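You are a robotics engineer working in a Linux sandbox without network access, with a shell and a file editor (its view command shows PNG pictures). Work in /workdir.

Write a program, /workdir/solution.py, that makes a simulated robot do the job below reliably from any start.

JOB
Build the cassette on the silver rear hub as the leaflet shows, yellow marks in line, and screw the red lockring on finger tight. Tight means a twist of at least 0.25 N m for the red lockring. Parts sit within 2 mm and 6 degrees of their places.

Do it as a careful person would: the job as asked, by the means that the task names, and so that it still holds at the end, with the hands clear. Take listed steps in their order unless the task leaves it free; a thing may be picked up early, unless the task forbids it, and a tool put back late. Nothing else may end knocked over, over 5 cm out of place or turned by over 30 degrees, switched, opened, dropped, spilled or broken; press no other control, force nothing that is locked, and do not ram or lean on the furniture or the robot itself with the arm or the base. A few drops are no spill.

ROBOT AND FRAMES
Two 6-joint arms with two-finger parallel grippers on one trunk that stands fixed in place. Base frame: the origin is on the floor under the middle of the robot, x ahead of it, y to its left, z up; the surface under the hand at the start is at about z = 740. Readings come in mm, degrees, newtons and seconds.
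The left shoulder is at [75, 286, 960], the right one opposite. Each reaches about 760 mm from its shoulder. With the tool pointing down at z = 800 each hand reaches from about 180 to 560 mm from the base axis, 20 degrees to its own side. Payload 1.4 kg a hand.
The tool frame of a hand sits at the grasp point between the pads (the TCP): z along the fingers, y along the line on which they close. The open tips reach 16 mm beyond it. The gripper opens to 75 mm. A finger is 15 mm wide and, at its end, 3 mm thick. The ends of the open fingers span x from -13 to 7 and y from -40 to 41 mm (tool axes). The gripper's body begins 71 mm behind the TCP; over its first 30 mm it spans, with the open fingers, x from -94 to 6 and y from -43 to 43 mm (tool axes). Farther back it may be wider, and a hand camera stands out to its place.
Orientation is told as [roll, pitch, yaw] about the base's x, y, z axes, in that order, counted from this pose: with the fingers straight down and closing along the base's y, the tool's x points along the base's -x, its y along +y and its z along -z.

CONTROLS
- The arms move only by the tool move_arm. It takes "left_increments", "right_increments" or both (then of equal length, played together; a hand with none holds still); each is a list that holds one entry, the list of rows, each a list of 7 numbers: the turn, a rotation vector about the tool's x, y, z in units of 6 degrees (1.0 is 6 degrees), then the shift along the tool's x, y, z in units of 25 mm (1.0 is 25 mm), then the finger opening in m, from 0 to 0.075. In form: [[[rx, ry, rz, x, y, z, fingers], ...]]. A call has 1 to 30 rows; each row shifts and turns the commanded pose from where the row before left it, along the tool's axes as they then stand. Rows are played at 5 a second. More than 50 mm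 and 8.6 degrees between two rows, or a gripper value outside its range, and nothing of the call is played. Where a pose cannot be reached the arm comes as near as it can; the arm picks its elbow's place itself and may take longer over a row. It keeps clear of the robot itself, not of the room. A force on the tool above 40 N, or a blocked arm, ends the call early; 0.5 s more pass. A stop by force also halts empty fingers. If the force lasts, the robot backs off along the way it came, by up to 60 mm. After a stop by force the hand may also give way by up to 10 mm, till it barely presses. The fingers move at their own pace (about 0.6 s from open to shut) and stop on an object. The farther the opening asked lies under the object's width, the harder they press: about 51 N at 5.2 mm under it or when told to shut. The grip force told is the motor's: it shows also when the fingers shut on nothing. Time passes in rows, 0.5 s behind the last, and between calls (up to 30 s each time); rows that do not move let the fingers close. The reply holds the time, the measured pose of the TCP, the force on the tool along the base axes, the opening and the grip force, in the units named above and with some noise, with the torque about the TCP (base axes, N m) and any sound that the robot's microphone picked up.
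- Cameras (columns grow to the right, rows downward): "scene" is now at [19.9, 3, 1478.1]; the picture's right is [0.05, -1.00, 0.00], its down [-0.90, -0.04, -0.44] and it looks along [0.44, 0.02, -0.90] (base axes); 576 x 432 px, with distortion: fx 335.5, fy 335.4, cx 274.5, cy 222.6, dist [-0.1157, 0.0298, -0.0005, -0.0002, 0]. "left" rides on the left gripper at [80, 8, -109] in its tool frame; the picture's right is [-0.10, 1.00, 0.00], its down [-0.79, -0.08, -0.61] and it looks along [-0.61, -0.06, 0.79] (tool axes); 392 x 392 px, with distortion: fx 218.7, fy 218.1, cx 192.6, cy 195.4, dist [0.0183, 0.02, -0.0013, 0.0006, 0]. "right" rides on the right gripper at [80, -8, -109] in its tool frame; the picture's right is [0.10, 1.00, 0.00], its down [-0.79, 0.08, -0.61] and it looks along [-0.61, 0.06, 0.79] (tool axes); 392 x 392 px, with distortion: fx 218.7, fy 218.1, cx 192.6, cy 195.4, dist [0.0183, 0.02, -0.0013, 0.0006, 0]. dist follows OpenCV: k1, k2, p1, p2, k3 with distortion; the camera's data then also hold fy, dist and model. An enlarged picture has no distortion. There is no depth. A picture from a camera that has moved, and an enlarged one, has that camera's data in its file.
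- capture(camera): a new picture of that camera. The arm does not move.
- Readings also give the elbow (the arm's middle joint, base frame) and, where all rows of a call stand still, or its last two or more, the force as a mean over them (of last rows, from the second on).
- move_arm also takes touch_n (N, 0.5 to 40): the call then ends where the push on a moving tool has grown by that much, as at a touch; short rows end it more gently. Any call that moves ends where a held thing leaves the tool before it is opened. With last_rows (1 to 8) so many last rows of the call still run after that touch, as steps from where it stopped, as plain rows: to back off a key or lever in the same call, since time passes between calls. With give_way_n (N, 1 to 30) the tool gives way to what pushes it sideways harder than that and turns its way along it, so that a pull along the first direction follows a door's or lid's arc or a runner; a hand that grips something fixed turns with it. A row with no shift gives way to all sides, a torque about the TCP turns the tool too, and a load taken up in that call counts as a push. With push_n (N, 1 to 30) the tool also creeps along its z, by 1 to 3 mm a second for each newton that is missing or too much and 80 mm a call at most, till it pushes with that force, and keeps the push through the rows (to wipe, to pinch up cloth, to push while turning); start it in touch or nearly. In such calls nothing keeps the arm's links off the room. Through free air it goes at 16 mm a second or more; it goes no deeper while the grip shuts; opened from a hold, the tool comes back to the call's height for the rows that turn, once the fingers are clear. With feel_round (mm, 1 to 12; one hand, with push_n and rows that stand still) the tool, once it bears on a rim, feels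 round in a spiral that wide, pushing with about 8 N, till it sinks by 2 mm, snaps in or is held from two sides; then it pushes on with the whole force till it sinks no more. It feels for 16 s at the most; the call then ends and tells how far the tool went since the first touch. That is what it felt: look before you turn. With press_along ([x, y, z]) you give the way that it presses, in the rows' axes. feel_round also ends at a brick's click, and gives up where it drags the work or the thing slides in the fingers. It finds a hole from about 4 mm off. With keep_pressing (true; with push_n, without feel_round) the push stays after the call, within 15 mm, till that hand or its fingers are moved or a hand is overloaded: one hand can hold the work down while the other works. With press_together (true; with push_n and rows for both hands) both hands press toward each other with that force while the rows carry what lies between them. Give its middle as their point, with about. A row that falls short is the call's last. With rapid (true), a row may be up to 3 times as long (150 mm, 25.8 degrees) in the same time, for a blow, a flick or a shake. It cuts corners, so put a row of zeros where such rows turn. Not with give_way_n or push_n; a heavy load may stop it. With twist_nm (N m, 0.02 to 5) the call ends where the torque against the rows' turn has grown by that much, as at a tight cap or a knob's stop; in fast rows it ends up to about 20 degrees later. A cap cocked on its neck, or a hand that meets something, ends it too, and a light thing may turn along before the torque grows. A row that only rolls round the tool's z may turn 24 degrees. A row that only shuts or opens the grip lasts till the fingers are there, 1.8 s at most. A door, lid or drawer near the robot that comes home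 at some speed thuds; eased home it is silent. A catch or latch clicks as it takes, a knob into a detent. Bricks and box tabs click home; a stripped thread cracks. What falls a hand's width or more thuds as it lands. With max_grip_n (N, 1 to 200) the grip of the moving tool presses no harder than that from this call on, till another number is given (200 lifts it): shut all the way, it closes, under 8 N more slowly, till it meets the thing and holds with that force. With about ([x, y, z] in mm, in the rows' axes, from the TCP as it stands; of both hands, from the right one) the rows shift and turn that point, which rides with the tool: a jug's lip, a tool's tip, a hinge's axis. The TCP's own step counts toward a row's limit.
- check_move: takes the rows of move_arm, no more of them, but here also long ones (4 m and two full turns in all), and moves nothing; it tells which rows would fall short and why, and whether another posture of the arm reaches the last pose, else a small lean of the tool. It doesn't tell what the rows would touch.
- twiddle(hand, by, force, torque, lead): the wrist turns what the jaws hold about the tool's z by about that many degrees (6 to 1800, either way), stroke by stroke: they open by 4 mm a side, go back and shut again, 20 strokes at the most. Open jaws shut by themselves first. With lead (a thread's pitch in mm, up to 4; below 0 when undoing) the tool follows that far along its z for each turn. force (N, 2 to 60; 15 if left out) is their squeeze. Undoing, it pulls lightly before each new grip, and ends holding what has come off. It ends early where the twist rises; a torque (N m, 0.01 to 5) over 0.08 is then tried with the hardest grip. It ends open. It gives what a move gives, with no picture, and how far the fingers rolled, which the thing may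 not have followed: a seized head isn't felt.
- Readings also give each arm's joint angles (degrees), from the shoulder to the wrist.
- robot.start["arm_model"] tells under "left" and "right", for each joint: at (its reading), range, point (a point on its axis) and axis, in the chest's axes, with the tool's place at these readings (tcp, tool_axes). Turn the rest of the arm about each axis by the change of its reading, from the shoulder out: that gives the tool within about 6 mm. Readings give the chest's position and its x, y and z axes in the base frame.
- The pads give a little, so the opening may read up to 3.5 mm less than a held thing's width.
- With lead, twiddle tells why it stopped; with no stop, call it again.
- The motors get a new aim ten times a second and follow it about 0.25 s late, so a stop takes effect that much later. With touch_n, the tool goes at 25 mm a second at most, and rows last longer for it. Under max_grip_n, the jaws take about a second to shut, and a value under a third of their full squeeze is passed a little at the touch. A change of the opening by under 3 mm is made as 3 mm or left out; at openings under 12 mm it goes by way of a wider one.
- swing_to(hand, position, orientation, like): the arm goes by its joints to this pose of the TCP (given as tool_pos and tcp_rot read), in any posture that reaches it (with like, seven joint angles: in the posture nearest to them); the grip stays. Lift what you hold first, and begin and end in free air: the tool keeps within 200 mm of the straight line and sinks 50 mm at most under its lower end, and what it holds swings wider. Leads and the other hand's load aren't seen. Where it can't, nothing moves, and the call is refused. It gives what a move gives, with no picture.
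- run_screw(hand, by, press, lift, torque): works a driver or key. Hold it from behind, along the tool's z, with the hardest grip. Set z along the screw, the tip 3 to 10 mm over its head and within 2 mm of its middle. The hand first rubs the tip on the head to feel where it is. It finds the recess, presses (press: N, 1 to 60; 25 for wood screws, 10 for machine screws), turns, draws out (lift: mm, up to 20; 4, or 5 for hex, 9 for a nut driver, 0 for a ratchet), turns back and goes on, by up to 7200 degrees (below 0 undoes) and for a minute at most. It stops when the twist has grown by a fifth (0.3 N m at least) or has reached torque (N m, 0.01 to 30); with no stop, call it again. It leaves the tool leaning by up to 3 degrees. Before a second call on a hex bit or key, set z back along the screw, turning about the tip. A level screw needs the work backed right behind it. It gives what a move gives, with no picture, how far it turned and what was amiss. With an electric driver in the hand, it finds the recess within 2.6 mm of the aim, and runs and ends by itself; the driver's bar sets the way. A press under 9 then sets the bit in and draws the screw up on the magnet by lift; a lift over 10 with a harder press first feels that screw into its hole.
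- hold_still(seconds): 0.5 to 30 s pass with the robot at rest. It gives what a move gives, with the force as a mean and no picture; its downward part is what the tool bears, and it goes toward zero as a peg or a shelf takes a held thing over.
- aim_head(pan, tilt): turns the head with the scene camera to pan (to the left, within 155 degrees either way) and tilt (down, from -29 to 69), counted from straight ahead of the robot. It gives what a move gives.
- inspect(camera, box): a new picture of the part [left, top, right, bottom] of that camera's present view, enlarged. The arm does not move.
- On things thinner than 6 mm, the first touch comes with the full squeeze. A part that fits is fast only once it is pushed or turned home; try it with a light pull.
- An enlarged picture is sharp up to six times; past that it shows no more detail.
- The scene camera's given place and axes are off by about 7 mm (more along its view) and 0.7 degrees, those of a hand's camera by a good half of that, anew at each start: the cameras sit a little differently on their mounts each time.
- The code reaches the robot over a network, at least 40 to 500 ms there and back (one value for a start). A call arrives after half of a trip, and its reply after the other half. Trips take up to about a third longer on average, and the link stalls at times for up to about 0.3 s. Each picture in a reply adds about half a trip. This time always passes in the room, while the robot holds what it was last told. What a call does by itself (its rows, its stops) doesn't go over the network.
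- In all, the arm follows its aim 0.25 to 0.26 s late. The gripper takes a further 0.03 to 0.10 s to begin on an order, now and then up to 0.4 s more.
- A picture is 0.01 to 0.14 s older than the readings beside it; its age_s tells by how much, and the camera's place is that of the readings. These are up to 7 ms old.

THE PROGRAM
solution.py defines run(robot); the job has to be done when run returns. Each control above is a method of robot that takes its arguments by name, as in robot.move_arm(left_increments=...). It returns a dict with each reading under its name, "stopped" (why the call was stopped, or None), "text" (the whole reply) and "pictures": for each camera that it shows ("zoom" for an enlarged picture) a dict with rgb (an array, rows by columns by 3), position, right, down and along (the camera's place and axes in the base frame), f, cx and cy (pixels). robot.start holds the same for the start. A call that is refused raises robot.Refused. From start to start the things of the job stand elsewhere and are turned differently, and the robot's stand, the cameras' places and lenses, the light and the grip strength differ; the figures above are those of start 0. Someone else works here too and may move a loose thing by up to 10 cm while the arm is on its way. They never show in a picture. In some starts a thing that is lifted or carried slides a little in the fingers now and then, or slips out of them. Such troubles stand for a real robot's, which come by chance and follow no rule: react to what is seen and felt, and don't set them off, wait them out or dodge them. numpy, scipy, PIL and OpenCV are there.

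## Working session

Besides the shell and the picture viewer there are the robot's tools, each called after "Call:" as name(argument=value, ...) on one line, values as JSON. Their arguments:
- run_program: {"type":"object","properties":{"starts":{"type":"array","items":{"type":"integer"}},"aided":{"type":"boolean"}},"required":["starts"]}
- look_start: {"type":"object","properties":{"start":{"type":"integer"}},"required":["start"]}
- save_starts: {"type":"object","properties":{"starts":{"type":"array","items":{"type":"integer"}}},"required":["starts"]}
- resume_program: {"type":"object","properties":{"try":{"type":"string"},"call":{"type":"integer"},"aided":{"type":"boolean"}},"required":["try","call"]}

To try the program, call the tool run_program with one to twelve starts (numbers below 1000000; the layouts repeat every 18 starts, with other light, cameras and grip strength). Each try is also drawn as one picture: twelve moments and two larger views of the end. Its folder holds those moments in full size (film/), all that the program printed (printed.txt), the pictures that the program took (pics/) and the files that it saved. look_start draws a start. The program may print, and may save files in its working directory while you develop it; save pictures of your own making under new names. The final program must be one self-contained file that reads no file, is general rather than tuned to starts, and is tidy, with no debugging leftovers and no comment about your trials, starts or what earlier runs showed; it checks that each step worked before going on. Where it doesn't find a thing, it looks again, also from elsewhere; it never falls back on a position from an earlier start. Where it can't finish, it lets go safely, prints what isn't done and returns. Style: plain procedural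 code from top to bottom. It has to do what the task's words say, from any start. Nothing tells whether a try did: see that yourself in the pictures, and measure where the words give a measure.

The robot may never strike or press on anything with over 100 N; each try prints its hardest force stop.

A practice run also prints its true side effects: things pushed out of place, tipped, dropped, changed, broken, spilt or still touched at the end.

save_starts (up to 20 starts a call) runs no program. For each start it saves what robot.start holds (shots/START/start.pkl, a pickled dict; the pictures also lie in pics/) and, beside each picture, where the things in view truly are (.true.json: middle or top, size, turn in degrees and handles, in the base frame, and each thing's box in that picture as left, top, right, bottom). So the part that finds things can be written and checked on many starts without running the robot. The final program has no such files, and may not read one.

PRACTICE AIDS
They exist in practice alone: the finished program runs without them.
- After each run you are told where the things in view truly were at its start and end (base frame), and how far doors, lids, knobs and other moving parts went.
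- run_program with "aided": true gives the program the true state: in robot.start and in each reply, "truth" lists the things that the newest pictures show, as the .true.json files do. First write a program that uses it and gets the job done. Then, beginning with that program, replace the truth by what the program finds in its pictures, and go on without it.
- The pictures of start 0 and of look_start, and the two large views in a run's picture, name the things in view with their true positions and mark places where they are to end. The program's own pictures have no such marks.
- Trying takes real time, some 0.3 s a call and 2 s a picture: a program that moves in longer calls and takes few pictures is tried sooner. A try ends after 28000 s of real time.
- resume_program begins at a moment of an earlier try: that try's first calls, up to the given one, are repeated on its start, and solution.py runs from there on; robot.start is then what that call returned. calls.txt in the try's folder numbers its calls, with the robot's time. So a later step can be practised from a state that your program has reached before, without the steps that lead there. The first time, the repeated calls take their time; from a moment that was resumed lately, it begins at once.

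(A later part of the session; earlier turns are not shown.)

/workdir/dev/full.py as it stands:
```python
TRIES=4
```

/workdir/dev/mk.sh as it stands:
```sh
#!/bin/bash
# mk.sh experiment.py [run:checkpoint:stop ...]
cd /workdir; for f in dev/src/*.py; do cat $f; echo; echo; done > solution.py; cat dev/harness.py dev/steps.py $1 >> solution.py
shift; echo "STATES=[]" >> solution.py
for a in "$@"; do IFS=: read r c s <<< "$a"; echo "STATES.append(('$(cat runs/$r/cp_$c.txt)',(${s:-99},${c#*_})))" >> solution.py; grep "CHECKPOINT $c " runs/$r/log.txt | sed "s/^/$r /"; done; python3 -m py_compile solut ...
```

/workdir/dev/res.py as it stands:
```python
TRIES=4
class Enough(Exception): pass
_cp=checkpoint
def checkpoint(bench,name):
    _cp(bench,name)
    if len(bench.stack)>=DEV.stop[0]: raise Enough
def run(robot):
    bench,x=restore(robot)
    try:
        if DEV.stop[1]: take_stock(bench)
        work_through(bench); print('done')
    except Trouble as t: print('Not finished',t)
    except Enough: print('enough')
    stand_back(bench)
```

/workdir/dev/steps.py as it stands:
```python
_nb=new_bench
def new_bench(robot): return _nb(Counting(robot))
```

```bash
cd /workdir; echo "" > dev/full.py; sed -i '1d' dev/res.py; head -2 dev/res.py; dev/mk.sh dev/full.py
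```

```text
class Enough(Exception): pass
_cp=checkpoint
```

Call:
run_program(starts=[200,201,202,203,204,205,206,207,208,209,210,211], aided=false)

```text
start 200: the program ran to its end; ended at 1732 s after 859 calls; force stops 0; side effects: none; picture: runs/057_start200/film.png
truly, at the start (base frame, mm): twenty-eight-tooth sprocket middle [450.0, 270.0, 770.0], turned -78.0 degrees; black spacer ring middle [275.0, -180.0, 772.0], turned -90.0 degrees; twenty-four-tooth sprocket middle [455.0, 115.0, 770.0], turned -105.0 degrees; black spacer ring middle [275.0, -255.0, 772.0], turned -90.0 degrees; twenty-one-tooth sprocket middle [290.0, 280.0, 770.0], turned -70.0 degrees; black spacer ring middle [275.0, -330.0, 772.0], turned -90.0 degrees; nineteen-tooth sprocket middle [305.0, 155.0, 770.0], turned -98.0 degrees; black spacer ring middle [360.0, -180.0, 772.0], turned -90.0 degrees; seventeen-tooth sprocket middle [465.0, -195.0, 770.0], turned -76.0 degrees; black spacer ring middle [360.0, -255.0, 772.0], turned -90.0 degrees; fifteen-tooth sprocket middle [290.0, 45.0, 770.0], turned -108.0 degrees; black spacer ring middle [360.0, -330.0, 772.0], turned -90.0 degrees; thirteen-tooth sprocket middle [470.0, -390.0, 770.0], turned -81.0 degrees; eleven-tooth sprocket middle [470.0, -298.0, 771.0], turned -102.0 degrees; red lockring middle [325.0, -405.0, 766.0], turned -90.0 degrees; silver rear hub middle [435.0, -55.0, 819.0], turned -90.0 degrees
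truly, at the end (base frame, mm): twenty-eight-tooth sprocket middle [434.0, -54.0, 848.0], turned -90.0 degrees; black spacer ring middle [435.0, -55.0, 855.0], turned -92.0 degrees; twenty-four-tooth sprocket middle [435.0, -55.0, 853.0], turned -90.0 degrees; black spacer ring middle [435.0, -55.0, 864.0], turned -89.0 degrees; twenty-one-tooth sprocket middle [435.0, -55.0, 857.0], turned -91.0 degrees; nineteen-tooth sprocket middle [435.0, -55.0, 862.0], turned -91.0 degrees; black spacer ring middle [434.0, -54.0, 850.0], turned -88.0 degrees; seventeen-tooth sprocket middle [435.0, -55.0, 867.0], turned -91.0 degrees; black spacer ring middle [435.0, -55.0, 860.0], turned -90.0 degrees; fifteen-tooth sprocket middle [435.0, -55.0, 871.0], turned -91.0 degrees; thirteen-tooth sprocket middle [435.0, -54.0, 876.0], turned -91.0 degrees; eleven-tooth sprocket middle [435.0, -55.0, 879.0], turned -91.0 degrees; red lockring middle [435.0, -55.0, 881.0], turned -152.0 degrees
Looking again, because the right hand's camera and the scene camera disagree.
The cassette is built and the lockring is tight.

start 201: the program ran to its end; ended at 1459 s after 784 calls; force stops 0; side effects: none; picture: runs/057_start201/film.png
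truly, at the start (base frame, mm): twenty-eight-tooth sprocket middle [500.0, 420.0, 770.0], turned -78.0 degrees; black spacer ring middle [325.0, -30.0, 772.0], turned -90.0 degrees; twenty-four-tooth sprocket middle [505.0, 265.0, 770.0], turned -105.0 degrees; black spacer ring middle [325.0, -105.0, 772.0], turned -90.0 degrees; twenty-one-tooth sprocket middle [340.0, 430.0, 770.0], turned -70.0 degrees; black spacer ring middle [325.0, -180.0, 772.0], turned -90.0 degrees; nineteen-tooth sprocket middle [355.0, 305.0, 770.0], turned -98.0 degrees; black spacer ring middle [410.0, -30.0, 772.0], turned -90.0 degrees; seventeen-tooth sprocket middle [515.0, -45.0, 770.0], turned -76.0 degrees; black spacer ring middle [410.0, -105.0, 772.0], turned -90.0 degrees; fifteen-tooth sprocket middle [340.0, 195.0, 770.0], turned -108.0 degrees; black spacer ring middle [410.0, -180.0, 772.0], turned -90.0 degrees; thirteen-tooth sprocket middle [520.0, -240.0, 770.0], turned -81.0 degrees; eleven-tooth sprocket middle [520.0, -148.0, 771.0], turned -102.0 degrees; red lockring middle [375.0, -255.0, 766.0], turned -90.0 degrees; silver rear hub middle [485.0, 95.0, 819.0], turned -90.0 degrees
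truly, at the end (base frame, mm): twenty-eight-tooth sprocket middle [485.0, 96.0, 848.0], turned -90.0 degrees; black spacer ring middle [485.0, 96.0, 855.0], turned -93.0 degrees; twenty-four-tooth sprocket middle [485.0, 96.0, 853.0], turned -91.0 degrees; twenty-one-tooth sprocket middle [485.0, 96.0, 857.0], turned -91.0 degrees; nineteen-tooth sprocket middle [485.0, 96.0, 862.0], turned -91.0 degrees; black spacer ring middle [485.0, 96.0, 850.0], turned -91.0 degrees; seventeen-tooth sprocket middle [485.0, 96.0, 867.0], turned -91.0 degrees; black spacer ring middle [485.0, 96.0, 860.0], turned -92.0 degrees; fifteen-tooth sprocket middle [485.0, 96.0, 871.0], turned -91.0 degrees; thirteen-tooth sprocket middle [485.0, 96.0, 876.0], turned -91.0 degrees; eleven-tooth sprocket middle [485.0, 96.0, 879.0], turned -91.0 degrees; red lockring middle [485.0, 96.0, 881.0], turned -155.0 degrees
The cassette is built and the lockring is tight.

start 202: the program ran to its end; ended at 1563 s after 779 calls; force stops 0; side effects: none; picture: runs/057_start202/film.png
truly, at the start (base frame, mm): twenty-eight-tooth sprocket middle [450.0, 370.0, 770.0], turned -78.0 degrees; black spacer ring middle [275.0, -80.0, 772.0], turned -90.0 degrees; twenty-four-tooth sprocket middle [455.0, 215.0, 770.0], turned -105.0 degrees; black spacer ring middle [275.0, -155.0, 772.0], turned -90.0 degrees; twenty-one-tooth sprocket middle [290.0, 380.0, 770.0], turned -70.0 degrees; black spacer ring middle [275.0, -230.0, 772.0], turned -90.0 degrees; nineteen-tooth sprocket middle [305.0, 255.0, 770.0], turned -98.0 degrees; black spacer ring middle [360.0, -80.0, 772.0], turned -90.0 degrees; seventeen-tooth sprocket middle [465.0, -95.0, 770.0], turned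 -76.0 degrees; black spacer ring middle [360.0, -155.0, 772.0], turned -90.0 degrees; fifteen-tooth sprocket middle [290.0, 145.0, 770.0], turned -108.0 degrees; black spacer ring middle [360.0, -230.0, 772.0], turned -90.0 degrees; thirteen-tooth sprocket middle [470.0, -290.0, 770.0], turned -81.0 degrees; eleven-tooth sprocket middle [470.0, -198.0, 771.0], turned -102.0 degrees; red lockring middle [325.0, -305.0, 766.0], turned -90.0 degrees; silver rear hub middle [435.0, 45.0, 819.0], turned -90.0 degrees
truly, at the end (base frame, mm): twenty-eight-tooth sprocket middle [436.0, 45.0, 848.0], turned -90.0 degrees; black spacer ring middle [436.0, 45.0, 855.0], turned -91.0 degrees; twenty-four-tooth sprocket middle [436.0, 45.0, 853.0], turned -91.0 degrees; twenty-one-tooth sprocket middle [436.0, 45.0, 857.0], turned -91.0 degrees; nineteen-tooth sprocket middle [435.0, 45.0, 862.0], turned -91.0 degrees; black spacer ring middle [436.0, 45.0, 850.0], turned -92.0 degrees; seventeen-tooth sprocket middle [436.0, 45.0, 867.0], turned -91.0 degrees; black spacer ring middle [435.0, 45.0, 860.0], turned -91.0 degrees; fifteen-tooth sprocket middle [436.0, 45.0, 871.0], turned -91.0 degrees; thirteen-tooth sprocket middle [435.0, 45.0, 876.0], turned -91.0 degrees; eleven-tooth sprocket middle [435.0, 45.0, 879.0], turned -91.0 degrees; red lockring middle [436.0, 45.0, 881.0], turned -156.0 degrees
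The cassette is built and the lockring is tight.

start 203: the program ran to its end; ended at 1756 s after 843 calls; force stops 0; side effects: none; picture: runs/057_start203/film.png
truly, at the start (base frame, mm): twenty-eight-tooth sprocket middle [450.0, 320.0, 770.0], turned -78.0 degrees; black spacer ring middle [275.0, -130.0, 772.0], turned -90.0 degrees; twenty-four-tooth sprocket middle [455.0, 165.0, 770.0], turned -105.0 degrees; black spacer ring middle [275.0, -205.0, 772.0], turned -90.0 degrees; twenty-one-tooth sprocket middle [290.0, 330.0, 770.0], turned -70.0 degrees; black spacer ring middle [275.0, -280.0, 772.0], turned -90.0 degrees; nineteen-tooth sprocket middle [305.0, 205.0, 770.0], turned -98.0 degrees; black spacer ring middle [360.0, -130.0, 772.0], turned -90.0 degrees; seventeen-tooth sprocket middle [465.0, -145.0, 770.0], turned -76.0 degrees; black spacer ring middle [360.0, -205.0, 772.0], turned -90.0 degrees; fifteen-tooth sprocket middle [290.0, 95.0, 770.0], turned -108.0 degrees; black spacer ring middle [360.0, -280.0, 772.0], turned -90.0 degrees; thirteen-tooth sprocket middle [470.0, -340.0, 770.0], turned -81.0 degrees; eleven-tooth sprocket middle [470.0, -248.0, 771.0], turned -102.0 degrees; red lockring middle [325.0, -355.0, 766.0], turned -90.0 degrees; silver rear hub middle [435.0, -5.0, 819.0], turned -90.0 degrees
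truly, at the end (base frame, mm): twenty-eight-tooth sprocket middle [435.0, -5.0, 848.0], turned -90.0 degrees; black spacer ring middle [435.0, -5.0, 855.0], turned -90.0 degrees; twenty-four-tooth sprocket middle [435.0, -5.0, 853.0], turned -90.0 degrees; twenty-one-tooth sprocket middle [435.0, -5.0, 857.0], turned -91.0 degrees; nineteen-tooth sprocket middle [435.0, -5.0, 862.0], turned -91.0 degrees; black spacer ring middle [435.0, -5.0, 850.0], turned -91.0 degrees; seventeen-tooth sprocket middle [435.0, -5.0, 867.0], turned -91.0 degrees; black spacer ring middle [435.0, -5.0, 860.0], turned -91.0 degrees; fifteen-tooth sprocket middle [435.0, -5.0, 871.0], turned -91.0 degrees; thirteen-tooth sprocket middle [435.0, -5.0, 876.0], turned -91.0 degrees; eleven-tooth sprocket middle [435.0, -5.0, 879.0], turned -91.0 degrees; red lockring middle [435.0, -5.0, 881.0], turned -149.0 degrees
The cassette is built and the lockring is tight.

start 204: the program ran to its end; ended at 1771 s after 842 calls; force stops 0; side effects: none; picture: runs/057_start204/film.png
truly, at the start (base frame, mm): twenty-eight-tooth sprocket middle [550.0, 270.0, 770.0], turned -78.0 degrees; black spacer ring middle [375.0, -180.0, 772.0], turned -90.0 degrees; twenty-four-tooth sprocket middle [555.0, 115.0, 770.0], turned -105.0 degrees; black spacer ring middle [375.0, -255.0, 772.0], turned -90.0 degrees; twenty-one-tooth sprocket middle [390.0, 280.0, 770.0], turned -70.0 degrees; black spacer ring middle [375.0, -330.0, 772.0], turned -90.0 degrees; nineteen-tooth sprocket middle [405.0, 155.0, 770.0], turned -98.0 degrees; black spacer ring middle [460.0, -180.0, 772.0], turned -90.0 degrees; seventeen-tooth sprocket middle [565.0, -195.0, 770.0], turned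 -76.0 degrees; black spacer ring middle [460.0, -255.0, 772.0], turned -90.0 degrees; fifteen-tooth sprocket middle [390.0, 45.0, 770.0], turned -108.0 degrees; black spacer ring middle [460.0, -330.0, 772.0], turned -90.0 degrees; thirteen-tooth sprocket middle [570.0, -390.0, 770.0], turned -81.0 degrees; eleven-tooth sprocket middle [570.0, -298.0, 771.0], turned -102.0 degrees; red lockring middle [425.0, -405.0, 766.0], turned -90.0 degrees; cassette job board middle [475.0, -55.0, 756.0], turned -90.0 degrees
truly, at the end (base frame, mm): twenty-eight-tooth sprocket middle [536.0, -55.0, 848.0], turned -90.0 degrees; twenty-four-tooth sprocket middle [535.0, -55.0, 853.0], turned -91.0 degrees; twenty-one-tooth sprocket middle [535.0, -55.0, 857.0], turned -91.0 degrees; black spacer ring middle [535.0, -55.0, 874.0], turned -91.0 degrees; nineteen-tooth sprocket middle [535.0, -55.0, 862.0], turned -91.0 degrees; seventeen-tooth sprocket middle [535.0, -55.0, 867.0], turned -91.0 degrees; fifteen-tooth sprocket middle [535.0, -55.0, 871.0], turned -91.0 degrees; thirteen-tooth sprocket middle [535.0, -55.0, 876.0], turned -91.0 degrees; eleven-tooth sprocket middle [535.0, -55.0, 879.0], turned -91.0 degrees; red lockring middle [535.0, -55.0, 881.0], turned -147.0 degrees
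The cassette is built and the lockring is tight.

start 205: the program ran to its end; ended at 1496 s after 831 calls; force stops 0; side effects: none; picture: runs/057_start205/film.png
truly, at the start (base frame, mm): twenty-eight-tooth sprocket middle [500.0, 270.0, 770.0], turned -78.0 degrees; black spacer ring middle [325.0, -180.0, 772.0], turned -90.0 degrees; twenty-four-tooth sprocket middle [505.0, 115.0, 770.0], turned -105.0 degrees; black spacer ring middle [325.0, -255.0, 772.0], turned -90.0 degrees; twenty-one-tooth sprocket middle [340.0, 280.0, 770.0], turned -70.0 degrees; black spacer ring middle [325.0, -330.0, 772.0], turned -90.0 degrees; nineteen-tooth sprocket middle [355.0, 155.0, 770.0], turned -98.0 degrees; black spacer ring middle [410.0, -180.0, 772.0], turned -90.0 degrees; seventeen-tooth sprocket middle [515.0, -195.0, 770.0], turned -76.0 degrees; black spacer ring middle [410.0, -255.0, 772.0], turned -90.0 degrees; fifteen-tooth sprocket middle [340.0, 45.0, 770.0], turned -108.0 degrees; black spacer ring middle [410.0, -330.0, 772.0], turned -90.0 degrees; thirteen-tooth sprocket middle [520.0, -390.0, 770.0], turned -81.0 degrees; eleven-tooth sprocket middle [520.0, -298.0, 771.0], turned -102.0 degrees; red lockring middle [375.0, -405.0, 766.0], turned -90.0 degrees; cassette job board middle [425.0, -55.0, 756.0], turned -90.0 degrees
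truly, at the end (base frame, mm): twenty-eight-tooth sprocket middle [485.0, -55.0, 848.0], turned -90.0 degrees; black spacer ring middle [485.0, -55.0, 855.0], turned -90.0 degrees; twenty-four-tooth sprocket middle [485.0, -55.0, 853.0], turned -91.0 degrees; black spacer ring middle [485.0, -55.0, 864.0], turned -89.0 degrees; twenty-one-tooth sprocket middle [485.0, -55.0, 857.0], turned -91.0 degrees; nineteen-tooth sprocket middle [485.0, -55.0, 862.0], turned -91.0 degrees; black spacer ring middle [486.0, -55.0, 850.0], turned -91.0 degrees; seventeen-tooth sprocket middle [485.0, -55.0, 867.0], turned -91.0 degrees; black spacer ring middle [485.0, -55.0, 860.0], turned -91.0 degrees; fifteen-tooth sprocket middle [485.0, -55.0, 871.0], turned -91.0 degrees; black spacer ring middle [485.0, -55.0, 869.0], turned -90.0 degrees; thirteen-tooth sprocket middle [485.0, -55.0, 876.0], turned -91.0 degrees; eleven-tooth sprocket middle [485.0, -55.0, 879.0], turned -91.0 degrees; red lockring middle [485.0, -55.0, 881.0], turned -147.0 degrees
The cassette is built and the lockring is tight.

start 206: the program ran to its end; ended at 1677 s after 843 calls; force stops 0; side effects: none; picture: runs/057_start206/film.png
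truly, at the start (base frame, mm): twenty-eight-tooth sprocket middle [550.0, 370.0, 770.0], turned -78.0 degrees; black spacer ring middle [375.0, -80.0, 772.0], turned -90.0 degrees; twenty-four-tooth sprocket middle [555.0, 215.0, 770.0], turned -105.0 degrees; black spacer ring middle [375.0, -155.0, 772.0], turned -90.0 degrees; twenty-one-tooth sprocket middle [390.0, 380.0, 770.0], turned -70.0 degrees; black spacer ring middle [375.0, -230.0, 772.0], turned -90.0 degrees; nineteen-tooth sprocket middle [405.0, 255.0, 770.0], turned -98.0 degrees; black spacer ring middle [460.0, -80.0, 772.0], turned -90.0 degrees; seventeen-tooth sprocket middle [565.0, -95.0, 770.0], turned -76.0 degrees; black spacer ring middle [460.0, -155.0, 772.0], turned -90.0 degrees; fifteen-tooth sprocket middle [390.0, 145.0, 770.0], turned -108.0 degrees; black spacer ring middle [460.0, -230.0, 772.0], turned -90.0 degrees; thirteen-tooth sprocket middle [570.0, -290.0, 770.0], turned -81.0 degrees; eleven-tooth sprocket middle [570.0, -198.0, 771.0], turned -102.0 degrees; red lockring middle [425.0, -305.0, 766.0], turned -90.0 degrees; cassette job board middle [475.0, 45.0, 756.0], turned -90.0 degrees
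truly, at the end (base frame, mm): twenty-eight-tooth sprocket middle [535.0, 45.0, 848.0], turned -90.0 degrees; black spacer ring middle [535.0, 45.0, 855.0], turned -92.0 degrees; twenty-four-tooth sprocket middle [535.0, 45.0, 853.0], turned -91.0 degrees; black spacer ring middle [535.0, 45.0, 864.0], turned -91.0 degrees; twenty-one-tooth sprocket middle [535.0, 45.0, 857.0], turned -91.0 degrees; black spacer ring middle [535.0, 45.0, 874.0], turned -91.0 degrees; nineteen-tooth sprocket middle [535.0, 45.0, 862.0], turned -91.0 degrees; black spacer ring middle [535.0, 45.0, 850.0], turned -91.0 degrees; seventeen-tooth sprocket middle [535.0, 45.0, 867.0], turned -91.0 degrees; black spacer ring middle [534.0, 45.0, 860.0], turned -91.0 degrees; fifteen-tooth sprocket middle [535.0, 45.0, 871.0], turned -91.0 degrees; black spacer ring middle [534.0, 45.0, 869.0], turned -91.0 degrees; thirteen-tooth sprocket middle [535.0, 45.0, 876.0], turned -91.0 degrees; eleven-tooth sprocket middle [535.0, 45.0, 879.0], turned -91.0 degrees; red lockring middle [535.0, 45.0, 881.0], turned -149.0 degrees
The cassette is built and the lockring is tight.

start 207: the program ran to its end; ended at 1574 s after 747 calls; force stops 0; side effects: none; picture: runs/057_start207/film.png
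truly, at the start (base frame, mm): twenty-eight-tooth sprocket middle [550.0, 320.0, 770.0], turned -78.0 degrees; black spacer ring middle [375.0, -130.0, 772.0], turned -90.0 degrees; twenty-four-tooth sprocket middle [555.0, 165.0, 770.0], turned -105.0 degrees; black spacer ring middle [375.0, -205.0, 772.0], turned -90.0 degrees; twenty-one-tooth sprocket middle [390.0, 330.0, 770.0], turned -70.0 degrees; black spacer ring middle [375.0, -280.0, 772.0], turned -90.0 degrees; nineteen-tooth sprocket middle [405.0, 205.0, 770.0], turned -98.0 degrees; black spacer ring middle [460.0, -130.0, 772.0], turned -90.0 degrees; seventeen-tooth sprocket middle [565.0, -145.0, 770.0], turned -76.0 degrees; black spacer ring middle [460.0, -205.0, 772.0], turned -90.0 degrees; fifteen-tooth sprocket middle [390.0, 95.0, 770.0], turned -108.0 degrees; black spacer ring middle [460.0, -280.0, 772.0], turned -90.0 degrees; thirteen-tooth sprocket middle [570.0, -340.0, 770.0], turned -81.0 degrees; eleven-tooth sprocket middle [570.0, -248.0, 771.0], turned -102.0 degrees; red lockring middle [425.0, -355.0, 766.0], turned -90.0 degrees
truly, at the end (base frame, mm): twenty-eight-tooth sprocket middle [535.0, -5.0, 848.0], turned -90.0 degrees; twenty-four-tooth sprocket middle [535.0, -4.0, 853.0], turned -91.0 degrees; twenty-one-tooth sprocket middle [535.0, -4.0, 857.0], turned -91.0 degrees; black spacer ring middle [535.0, -5.0, 874.0], turned -90.0 degrees; nineteen-tooth sprocket middle [535.0, -4.0, 862.0], turned -91.0 degrees; seventeen-tooth sprocket middle [535.0, -5.0, 867.0], turned -91.0 degrees; fifteen-tooth sprocket middle [535.0, -4.0, 871.0], turned -91.0 degrees; thirteen-tooth sprocket middle [535.0, -5.0, 876.0], turned -91.0 degrees; eleven-tooth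 sprocket middle [535.0, -4.0, 879.0], turned -91.0 degrees; red lockring middle [535.0, -4.0, 881.0], turned -149.0 degrees
The cassette is built and the lockring is tight.

start 208: the program ran to its end; ended at 1872 s after 873 calls; force stops 0; side effects: none; picture: runs/057_start208/film.png
truly, at the start (base frame, mm): twenty-eight-tooth sprocket middle [550.0, 370.0, 770.0], turned -78.0 degrees; black spacer ring middle [375.0, -80.0, 772.0], turned -90.0 degrees; twenty-four-tooth sprocket middle [555.0, 215.0, 770.0], turned -105.0 degrees; black spacer ring middle [375.0, -155.0, 772.0], turned -90.0 degrees; twenty-one-tooth sprocket middle [390.0, 380.0, 770.0], turned -70.0 degrees; black spacer ring middle [375.0, -230.0, 772.0], turned -90.0 degrees; nineteen-tooth sprocket middle [405.0, 255.0, 770.0], turned -98.0 degrees; black spacer ring middle [460.0, -80.0, 772.0], turned -90.0 degrees; seventeen-tooth sprocket middle [565.0, -95.0, 770.0], turned -76.0 degrees; black spacer ring middle [460.0, -155.0, 772.0], turned -90.0 degrees; fifteen-tooth sprocket middle [390.0, 145.0, 770.0], turned -108.0 degrees; black spacer ring middle [460.0, -230.0, 772.0], turned -90.0 degrees; thirteen-tooth sprocket middle [570.0, -290.0, 770.0], turned -81.0 degrees; eleven-tooth sprocket middle [570.0, -198.0, 771.0], turned -102.0 degrees; red lockring middle [425.0, -305.0, 766.0], turned -90.0 degrees; cassette job board middle [475.0, 45.0, 756.0], turned -90.0 degrees
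truly, at the end (base frame, mm): twenty-eight-tooth sprocket middle [535.0, 45.0, 848.0], turned -90.0 degrees; black spacer ring middle [535.0, 45.0, 855.0], turned -89.0 degrees; twenty-four-tooth sprocket middle [535.0, 45.0, 853.0], turned -91.0 degrees; black spacer ring middle [535.0, 45.0, 864.0], turned -90.0 degrees; twenty-one-tooth sprocket middle [536.0, 45.0, 857.0], turned -91.0 degrees; black spacer ring middle [535.0, 45.0, 874.0], turned -87.0 degrees; nineteen-tooth sprocket middle [535.0, 45.0, 862.0], turned -91.0 degrees; black spacer ring middle [535.0, 45.0, 850.0], turned -88.0 degrees; seventeen-tooth sprocket middle [536.0, 45.0, 867.0], turned -91.0 degrees; black spacer ring middle [536.0, 45.0, 860.0], turned -90.0 degrees; fifteen-tooth sprocket middle [536.0, 45.0, 871.0], turned -91.0 degrees; black spacer ring middle [536.0, 45.0, 869.0], turned -88.0 degrees; thirteen-tooth sprocket middle [535.0, 45.0, 876.0], turned -91.0 degrees; eleven-tooth sprocket middle [535.0, 45.0, 879.0], turned -91.0 degrees; red lockring middle [535.0, 45.0, 881.0], turned -146.0 degrees
The cassette is built and the lockring is tight.

start 209: the program ran to its end; ended at 1421 s after 748 calls; force stops 0; side effects: none; picture: runs/057_start209/film.png
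truly, at the start (base frame, mm): twenty-eight-tooth sprocket middle [500.0, 270.0, 770.0], turned -78.0 degrees; black spacer ring middle [325.0, -180.0, 772.0], turned -90.0 degrees; twenty-four-tooth sprocket middle [505.0, 115.0, 770.0], turned -105.0 degrees; black spacer ring middle [325.0, -255.0, 772.0], turned -90.0 degrees; twenty-one-tooth sprocket middle [340.0, 280.0, 770.0], turned -70.0 degrees; black spacer ring middle [325.0, -330.0, 772.0], turned -90.0 degrees; nineteen-tooth sprocket middle [355.0, 155.0, 770.0], turned -98.0 degrees; black spacer ring middle [410.0, -180.0, 772.0], turned -90.0 degrees; seventeen-tooth sprocket middle [515.0, -195.0, 770.0], turned -76.0 degrees; black spacer ring middle [410.0, -255.0, 772.0], turned -90.0 degrees; fifteen-tooth sprocket middle [340.0, 45.0, 770.0], turned -108.0 degrees; black spacer ring middle [410.0, -330.0, 772.0], turned -90.0 degrees; thirteen-tooth sprocket middle [520.0, -390.0, 770.0], turned -81.0 degrees; eleven-tooth sprocket middle [520.0, -298.0, 771.0], turned -102.0 degrees; red lockring middle [375.0, -405.0, 766.0], turned -90.0 degrees; cassette job board middle [425.0, -55.0, 756.0], turned -90.0 degrees
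truly, at the end (base frame, mm): twenty-eight-tooth sprocket middle [485.0, -55.0, 848.0], turned -90.0 degrees; twenty-four-tooth sprocket middle [485.0, -55.0, 853.0], turned -91.0 degrees; twenty-one-tooth sprocket middle [485.0, -55.0, 857.0], turned -91.0 degrees; black spacer ring middle [485.0, -55.0, 874.0], turned -91.0 degrees; nineteen-tooth sprocket middle [485.0, -55.0, 862.0], turned -91.0 degrees; seventeen-tooth sprocket middle [485.0, -55.0, 867.0], turned -91.0 degrees; fifteen-tooth sprocket middle [485.0, -55.0, 871.0], turned -91.0 degrees; thirteen-tooth sprocket middle [485.0, -55.0, 876.0], turned -91.0 degrees; eleven-tooth sprocket middle [485.0, -55.0, 879.0], turned -91.0 degrees; red lockring middle [485.0, -55.0, 881.0], turned -145.0 degrees
The cassette is built and the lockring is tight.

start 210: the program ran to its end; ended at 1684 s after 779 calls; force stops 0; side effects: none; picture: runs/057_start210/film.png
truly, at the start (base frame, mm): twenty-eight-tooth sprocket middle [500.0, 220.0, 770.0], turned -78.0 degrees; black spacer ring middle [325.0, -230.0, 772.0], turned -90.0 degrees; twenty-four-tooth sprocket middle [505.0, 65.0, 770.0], turned -105.0 degrees; black spacer ring middle [325.0, -305.0, 772.0], turned -90.0 degrees; twenty-one-tooth sprocket middle [340.0, 230.0, 770.0], turned -70.0 degrees; black spacer ring middle [325.0, -380.0, 772.0], turned -90.0 degrees; nineteen-tooth sprocket middle [355.0, 105.0, 770.0], turned -98.0 degrees; black spacer ring middle [410.0, -230.0, 772.0], turned -90.0 degrees; seventeen-tooth sprocket middle [515.0, -245.0, 770.0], turned -76.0 degrees; black spacer ring middle [410.0, -305.0, 772.0], turned -90.0 degrees; fifteen-tooth sprocket middle [340.0,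 -5.0, 770.0], turned -108.0 degrees; black spacer ring middle [410.0, -380.0, 772.0], turned -90.0 degrees; thirteen-tooth sprocket middle [520.0, -440.0, 770.0], turned -81.0 degrees; eleven-tooth sprocket middle [520.0, -348.0, 771.0], turned -102.0 degrees; red lockring middle [375.0, -455.0, 766.0], turned -90.0 degrees; cassette job board middle [425.0, -105.0, 756.0], turned -90.0 degrees
truly, at the end (base frame, mm): twenty-eight-tooth sprocket middle [485.0, -104.0, 848.0], turned -90.0 degrees; black spacer ring middle [485.0, -104.0, 855.0], turned -92.0 degrees; twenty-four-tooth sprocket middle [485.0, -105.0, 853.0], turned -91.0 degrees; twenty-one-tooth sprocket middle [485.0, -104.0, 857.0], turned -91.0 degrees; nineteen-tooth sprocket middle [485.0, -104.0, 862.0], turned -91.0 degrees; black spacer ring middle [485.0, -104.0, 850.0], turned -91.0 degrees; seventeen-tooth sprocket middle [485.0, -105.0, 867.0], turned -91.0 degrees; black spacer ring middle [485.0, -104.0, 860.0], turned -95.0 degrees; fifteen-tooth sprocket middle [485.0, -104.0, 871.0], turned -91.0 degrees; thirteen-tooth sprocket middle [485.0, -104.0, 876.0], turned -91.0 degrees; eleven-tooth sprocket middle [485.0, -104.0, 879.0], turned -91.0 degrees; red lockring middle [485.0, -104.0, 881.0], turned -152.0 degrees
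The cassette is built and the lockring is tight.

start 211: the program ran to its end; ended at 1484 s after 793 calls; force stops 0; side effects: none; picture: runs/057_start211/film.png
truly, at the start (base frame, mm): twenty-eight-tooth sprocket middle [450.0, 420.0, 770.0], turned -78.0 degrees; black spacer ring middle [275.0, -30.0, 772.0], turned -90.0 degrees; twenty-four-tooth sprocket middle [455.0, 265.0, 770.0], turned -105.0 degrees; black spacer ring middle [275.0, -105.0, 772.0], turned -90.0 degrees; twenty-one-tooth sprocket middle [290.0, 430.0, 770.0], turned -70.0 degrees; black spacer ring middle [275.0, -180.0, 772.0], turned -90.0 degrees; nineteen-tooth sprocket middle [305.0, 305.0, 770.0], turned -98.0 degrees; black spacer ring middle [360.0, -30.0, 772.0], turned -90.0 degrees; seventeen-tooth sprocket middle [465.0, -45.0, 770.0], turned -76.0 degrees; black spacer ring middle [360.0, -105.0, 772.0], turned -90.0 degrees; fifteen-tooth sprocket middle [290.0, 195.0, 770.0], turned -108.0 degrees; black spacer ring middle [360.0, -180.0, 772.0], turned -90.0 degrees; thirteen-tooth sprocket middle [470.0, -240.0, 770.0], turned -81.0 degrees; eleven-tooth sprocket middle [470.0, -148.0, 771.0], turned -102.0 degrees; red lockring middle [325.0, -255.0, 766.0], turned -90.0 degrees; silver rear hub middle [435.0, 95.0, 819.0], turned -90.0 degrees
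truly, at the end (base frame, mm): twenty-eight-tooth sprocket middle [435.0, 96.0, 848.0], turned -90.0 degrees; black spacer ring middle [435.0, 96.0, 855.0], turned -90.0 degrees; twenty-four-tooth sprocket middle [435.0, 96.0, 853.0], turned -91.0 degrees; black spacer ring middle [435.0, 96.0, 864.0], turned -90.0 degrees; twenty-one-tooth sprocket middle [435.0, 96.0, 857.0], turned -91.0 degrees; nineteen-tooth sprocket middle [435.0, 96.0, 862.0], turned -91.0 degrees; black spacer ring middle [435.0, 96.0, 850.0], turned -91.0 degrees; seventeen-tooth sprocket middle [435.0, 96.0, 867.0], turned -91.0 degrees; black spacer ring middle [435.0, 96.0, 860.0], turned -91.0 degrees; fifteen-tooth sprocket middle [435.0, 96.0, 871.0], turned -91.0 degrees; black spacer ring middle [435.0, 96.0, 869.0], turned -91.0 degrees; thirteen-tooth sprocket middle [435.0, 96.0, 876.0], turned -91.0 degrees; eleven-tooth sprocket middle [435.0, 96.0, 879.0], turned -91.0 degrees; red lockring middle [435.0, 96.0, 881.0], turned -157.0 degrees
The cassette is built and the lockring is tight.
```

```bash
cd /workdir && cat dev/final.py && python3 dev/stat.py 057 | tail -40 && grep -n -i "disagree" -B8 -A8 runs/057_start200/log.txt | head -80
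```

```text
"""Build the final solution.py from dev/src (no harness, no notes)."""
import glob,re,sys
text=''
for f in sorted(glob.glob('/workdir/dev/src/*.py')):
    text+=open(f).read().rstrip('\n')+'\n\n\n'
lines=[l for l in text.split('\n') if not l.strip().startswith('note(') and not l.rstrip().endswith('# note')]
text='\n'.join(lines).rstrip('\n')+'\n'
open(sys.argv[1] if sys.argv[1:] else '/workdir/solution.py','w').write(text)
compile(text,'solution.py','exec')
print(len(lines),'lines')
tart200 hub scene 0.66#360 hub hand 0.53#325 sight 0.64#427 held 0.63#62 seated 0.64#334 ring 0.91#516
     spacer#96f[ 0.4 0.7 6.1 -8.9 -12. -0.3]; 21#137[-2.9 -3.2 -1.4 -0.6 0.4 -0.1]; SEAT 19#191 3.9 [-8.6 2.6]; spacer#274f[-0.5 -0.2 4.5 -0.2 0.2 0. ]; spacer#345f[-0.3 -0.6 2.2 3.4 4.4 0. ]
tart201 hub scene 0.72#330 hub hand 0.49#270 sight 0.54#190 held 0.39#48 seated 0.65#67 ring 0.81#427
     L11
tart202 hub scene 0.69#343 hub hand 0.51#208 sight 0.71#400 held 0.56#219 seated 0.55#312 ring 0.78#428
     spacer#203f[-0.2 0. 3. -2.4 -4. 0. ]; spacer#324f[-0.2 -0.2 1.9 -2.1 -2.7 0. ]
tart203 hub scene 0.65#371 hub hand 0.55#233 sight 0.65#456 held 0.57#184 seated 0.75#273 ring 0.89#482
     spacer#41f[ 0.1 0.1 1.9 -4.2 -2.5 -0. ]; spacer#352f[-0.3 -0.6 2. 1.5 3.6 0. ]
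tart204 hub scene 0.72#363 hub hand 0.62#532 sight 0.68#96 held 0.5#162 seated 0.8#408 ring 0.91#516
     
tart205 hub scene 0.71#241 hub hand 0.52#514 sight 0.64#439 held 0.56#211 seated 0.72#76 ring 0.85#524
     
tart206 hub scene 0.7#373 hub hand 0.48#513 sight 0.59#140 held 0.5#160 seated 0.76#249 ring 0.78#476
     
tart207 hub scene 0.64#300 hub hand 0.56#440 sight 0.61#31 held 0.46#47 seated 0.74#274 ring 0.85#412
     spacer#35f[ 0.7 0.4 0.8 -3.1 -0.9 -0.1]; 24#58f[ 6.9 1.6 -5. 1.2 -0.4 6. ]
tart208 hub scene 0.66#396 hub hand 0.5#346 sight 0.56#31 held 0.37#80 seated 0.73#117 ring 0.71#551
     spacer#36f[ 0.4 -0. 0.9 2.6 3.3 0.1]; spacer#52[ 0.4 1.1 -1.2 -2.1 2.4 -0. ]; Lspacer; Lspacer; spacer#221f[-0.9 -0. 0.5 3.5 1.9 0.2]
tart209 hub scene 0.64#196 hub hand 0.54#436 sight 0.68#368 held 0.52#193 seated 0.68#170 ring 0.86#395
     SEAT spacer#95 0.7 [3. 0.8]
tart210 hub scene 0.67#321 hub hand 0.53#474 sight 0.71#90 held 0.45#60 seated 0.65#83 ring 0.81#469
     spacer#137f[ -1.2 0.1 5. -11.8 -2.1 -0.3]
tart211 hub scene 0.7#353 hub hand 0.57#491 sight 0.53#87 held 0.46#103 seated 0.7#79 ring 0.84#490
     spacer#133f[-1.4 -1.1 1.5 -3.7 -2.1 -0.1]; L17; L17; L15
31-[34 21s] survey 15 [417.5 -41.5 878.6] -179.33 746.22
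32-[34 21s] tier 0
33-[36 39s] hub scene #1 0.86 [ 0.3  0.  -0.2  0.   0.   0.1]
34-[37 39s] hub hand #2 0.84 [ 17.7 -13.4   7.3  -1.8   2.1  -0.3]
35-[38 39s] hub hand #3 0.89 [ 0.1 -0.2 -0.5  0.1 -0.  -0.1]
36-[38 39s] tier 0
37-[40 54s] hub scene #4 0.85 [ 0.1 -0.  -0.1  0.   0.  -0. ]
38-[41 54s] hub hand #5 0.67 [ 21.4  -8.3  -6.9  -3.5   4.2 -21.4]
39:[41 54s] TROUBLE the right hand's camera and the scene camera disagree
40-[42 54s] CHECKPOINT 0_1 42
41-[42 54s] tier 0
42-[44 72s] settled [ 0.4 -0.6 -0.2  0.  -0.   0.1]
43-[44 72s] tier 0
44-[46 81s] settled [-0.7 -2.2  1.4 -0.2  0.  -0.1]
45-[58 82s] mark 0.00 0.00
46-[58 82s] found 28 [431.2 284.9 770.6] -167.70 0.88
47-[59 82s] mark 0.00 0.00
```

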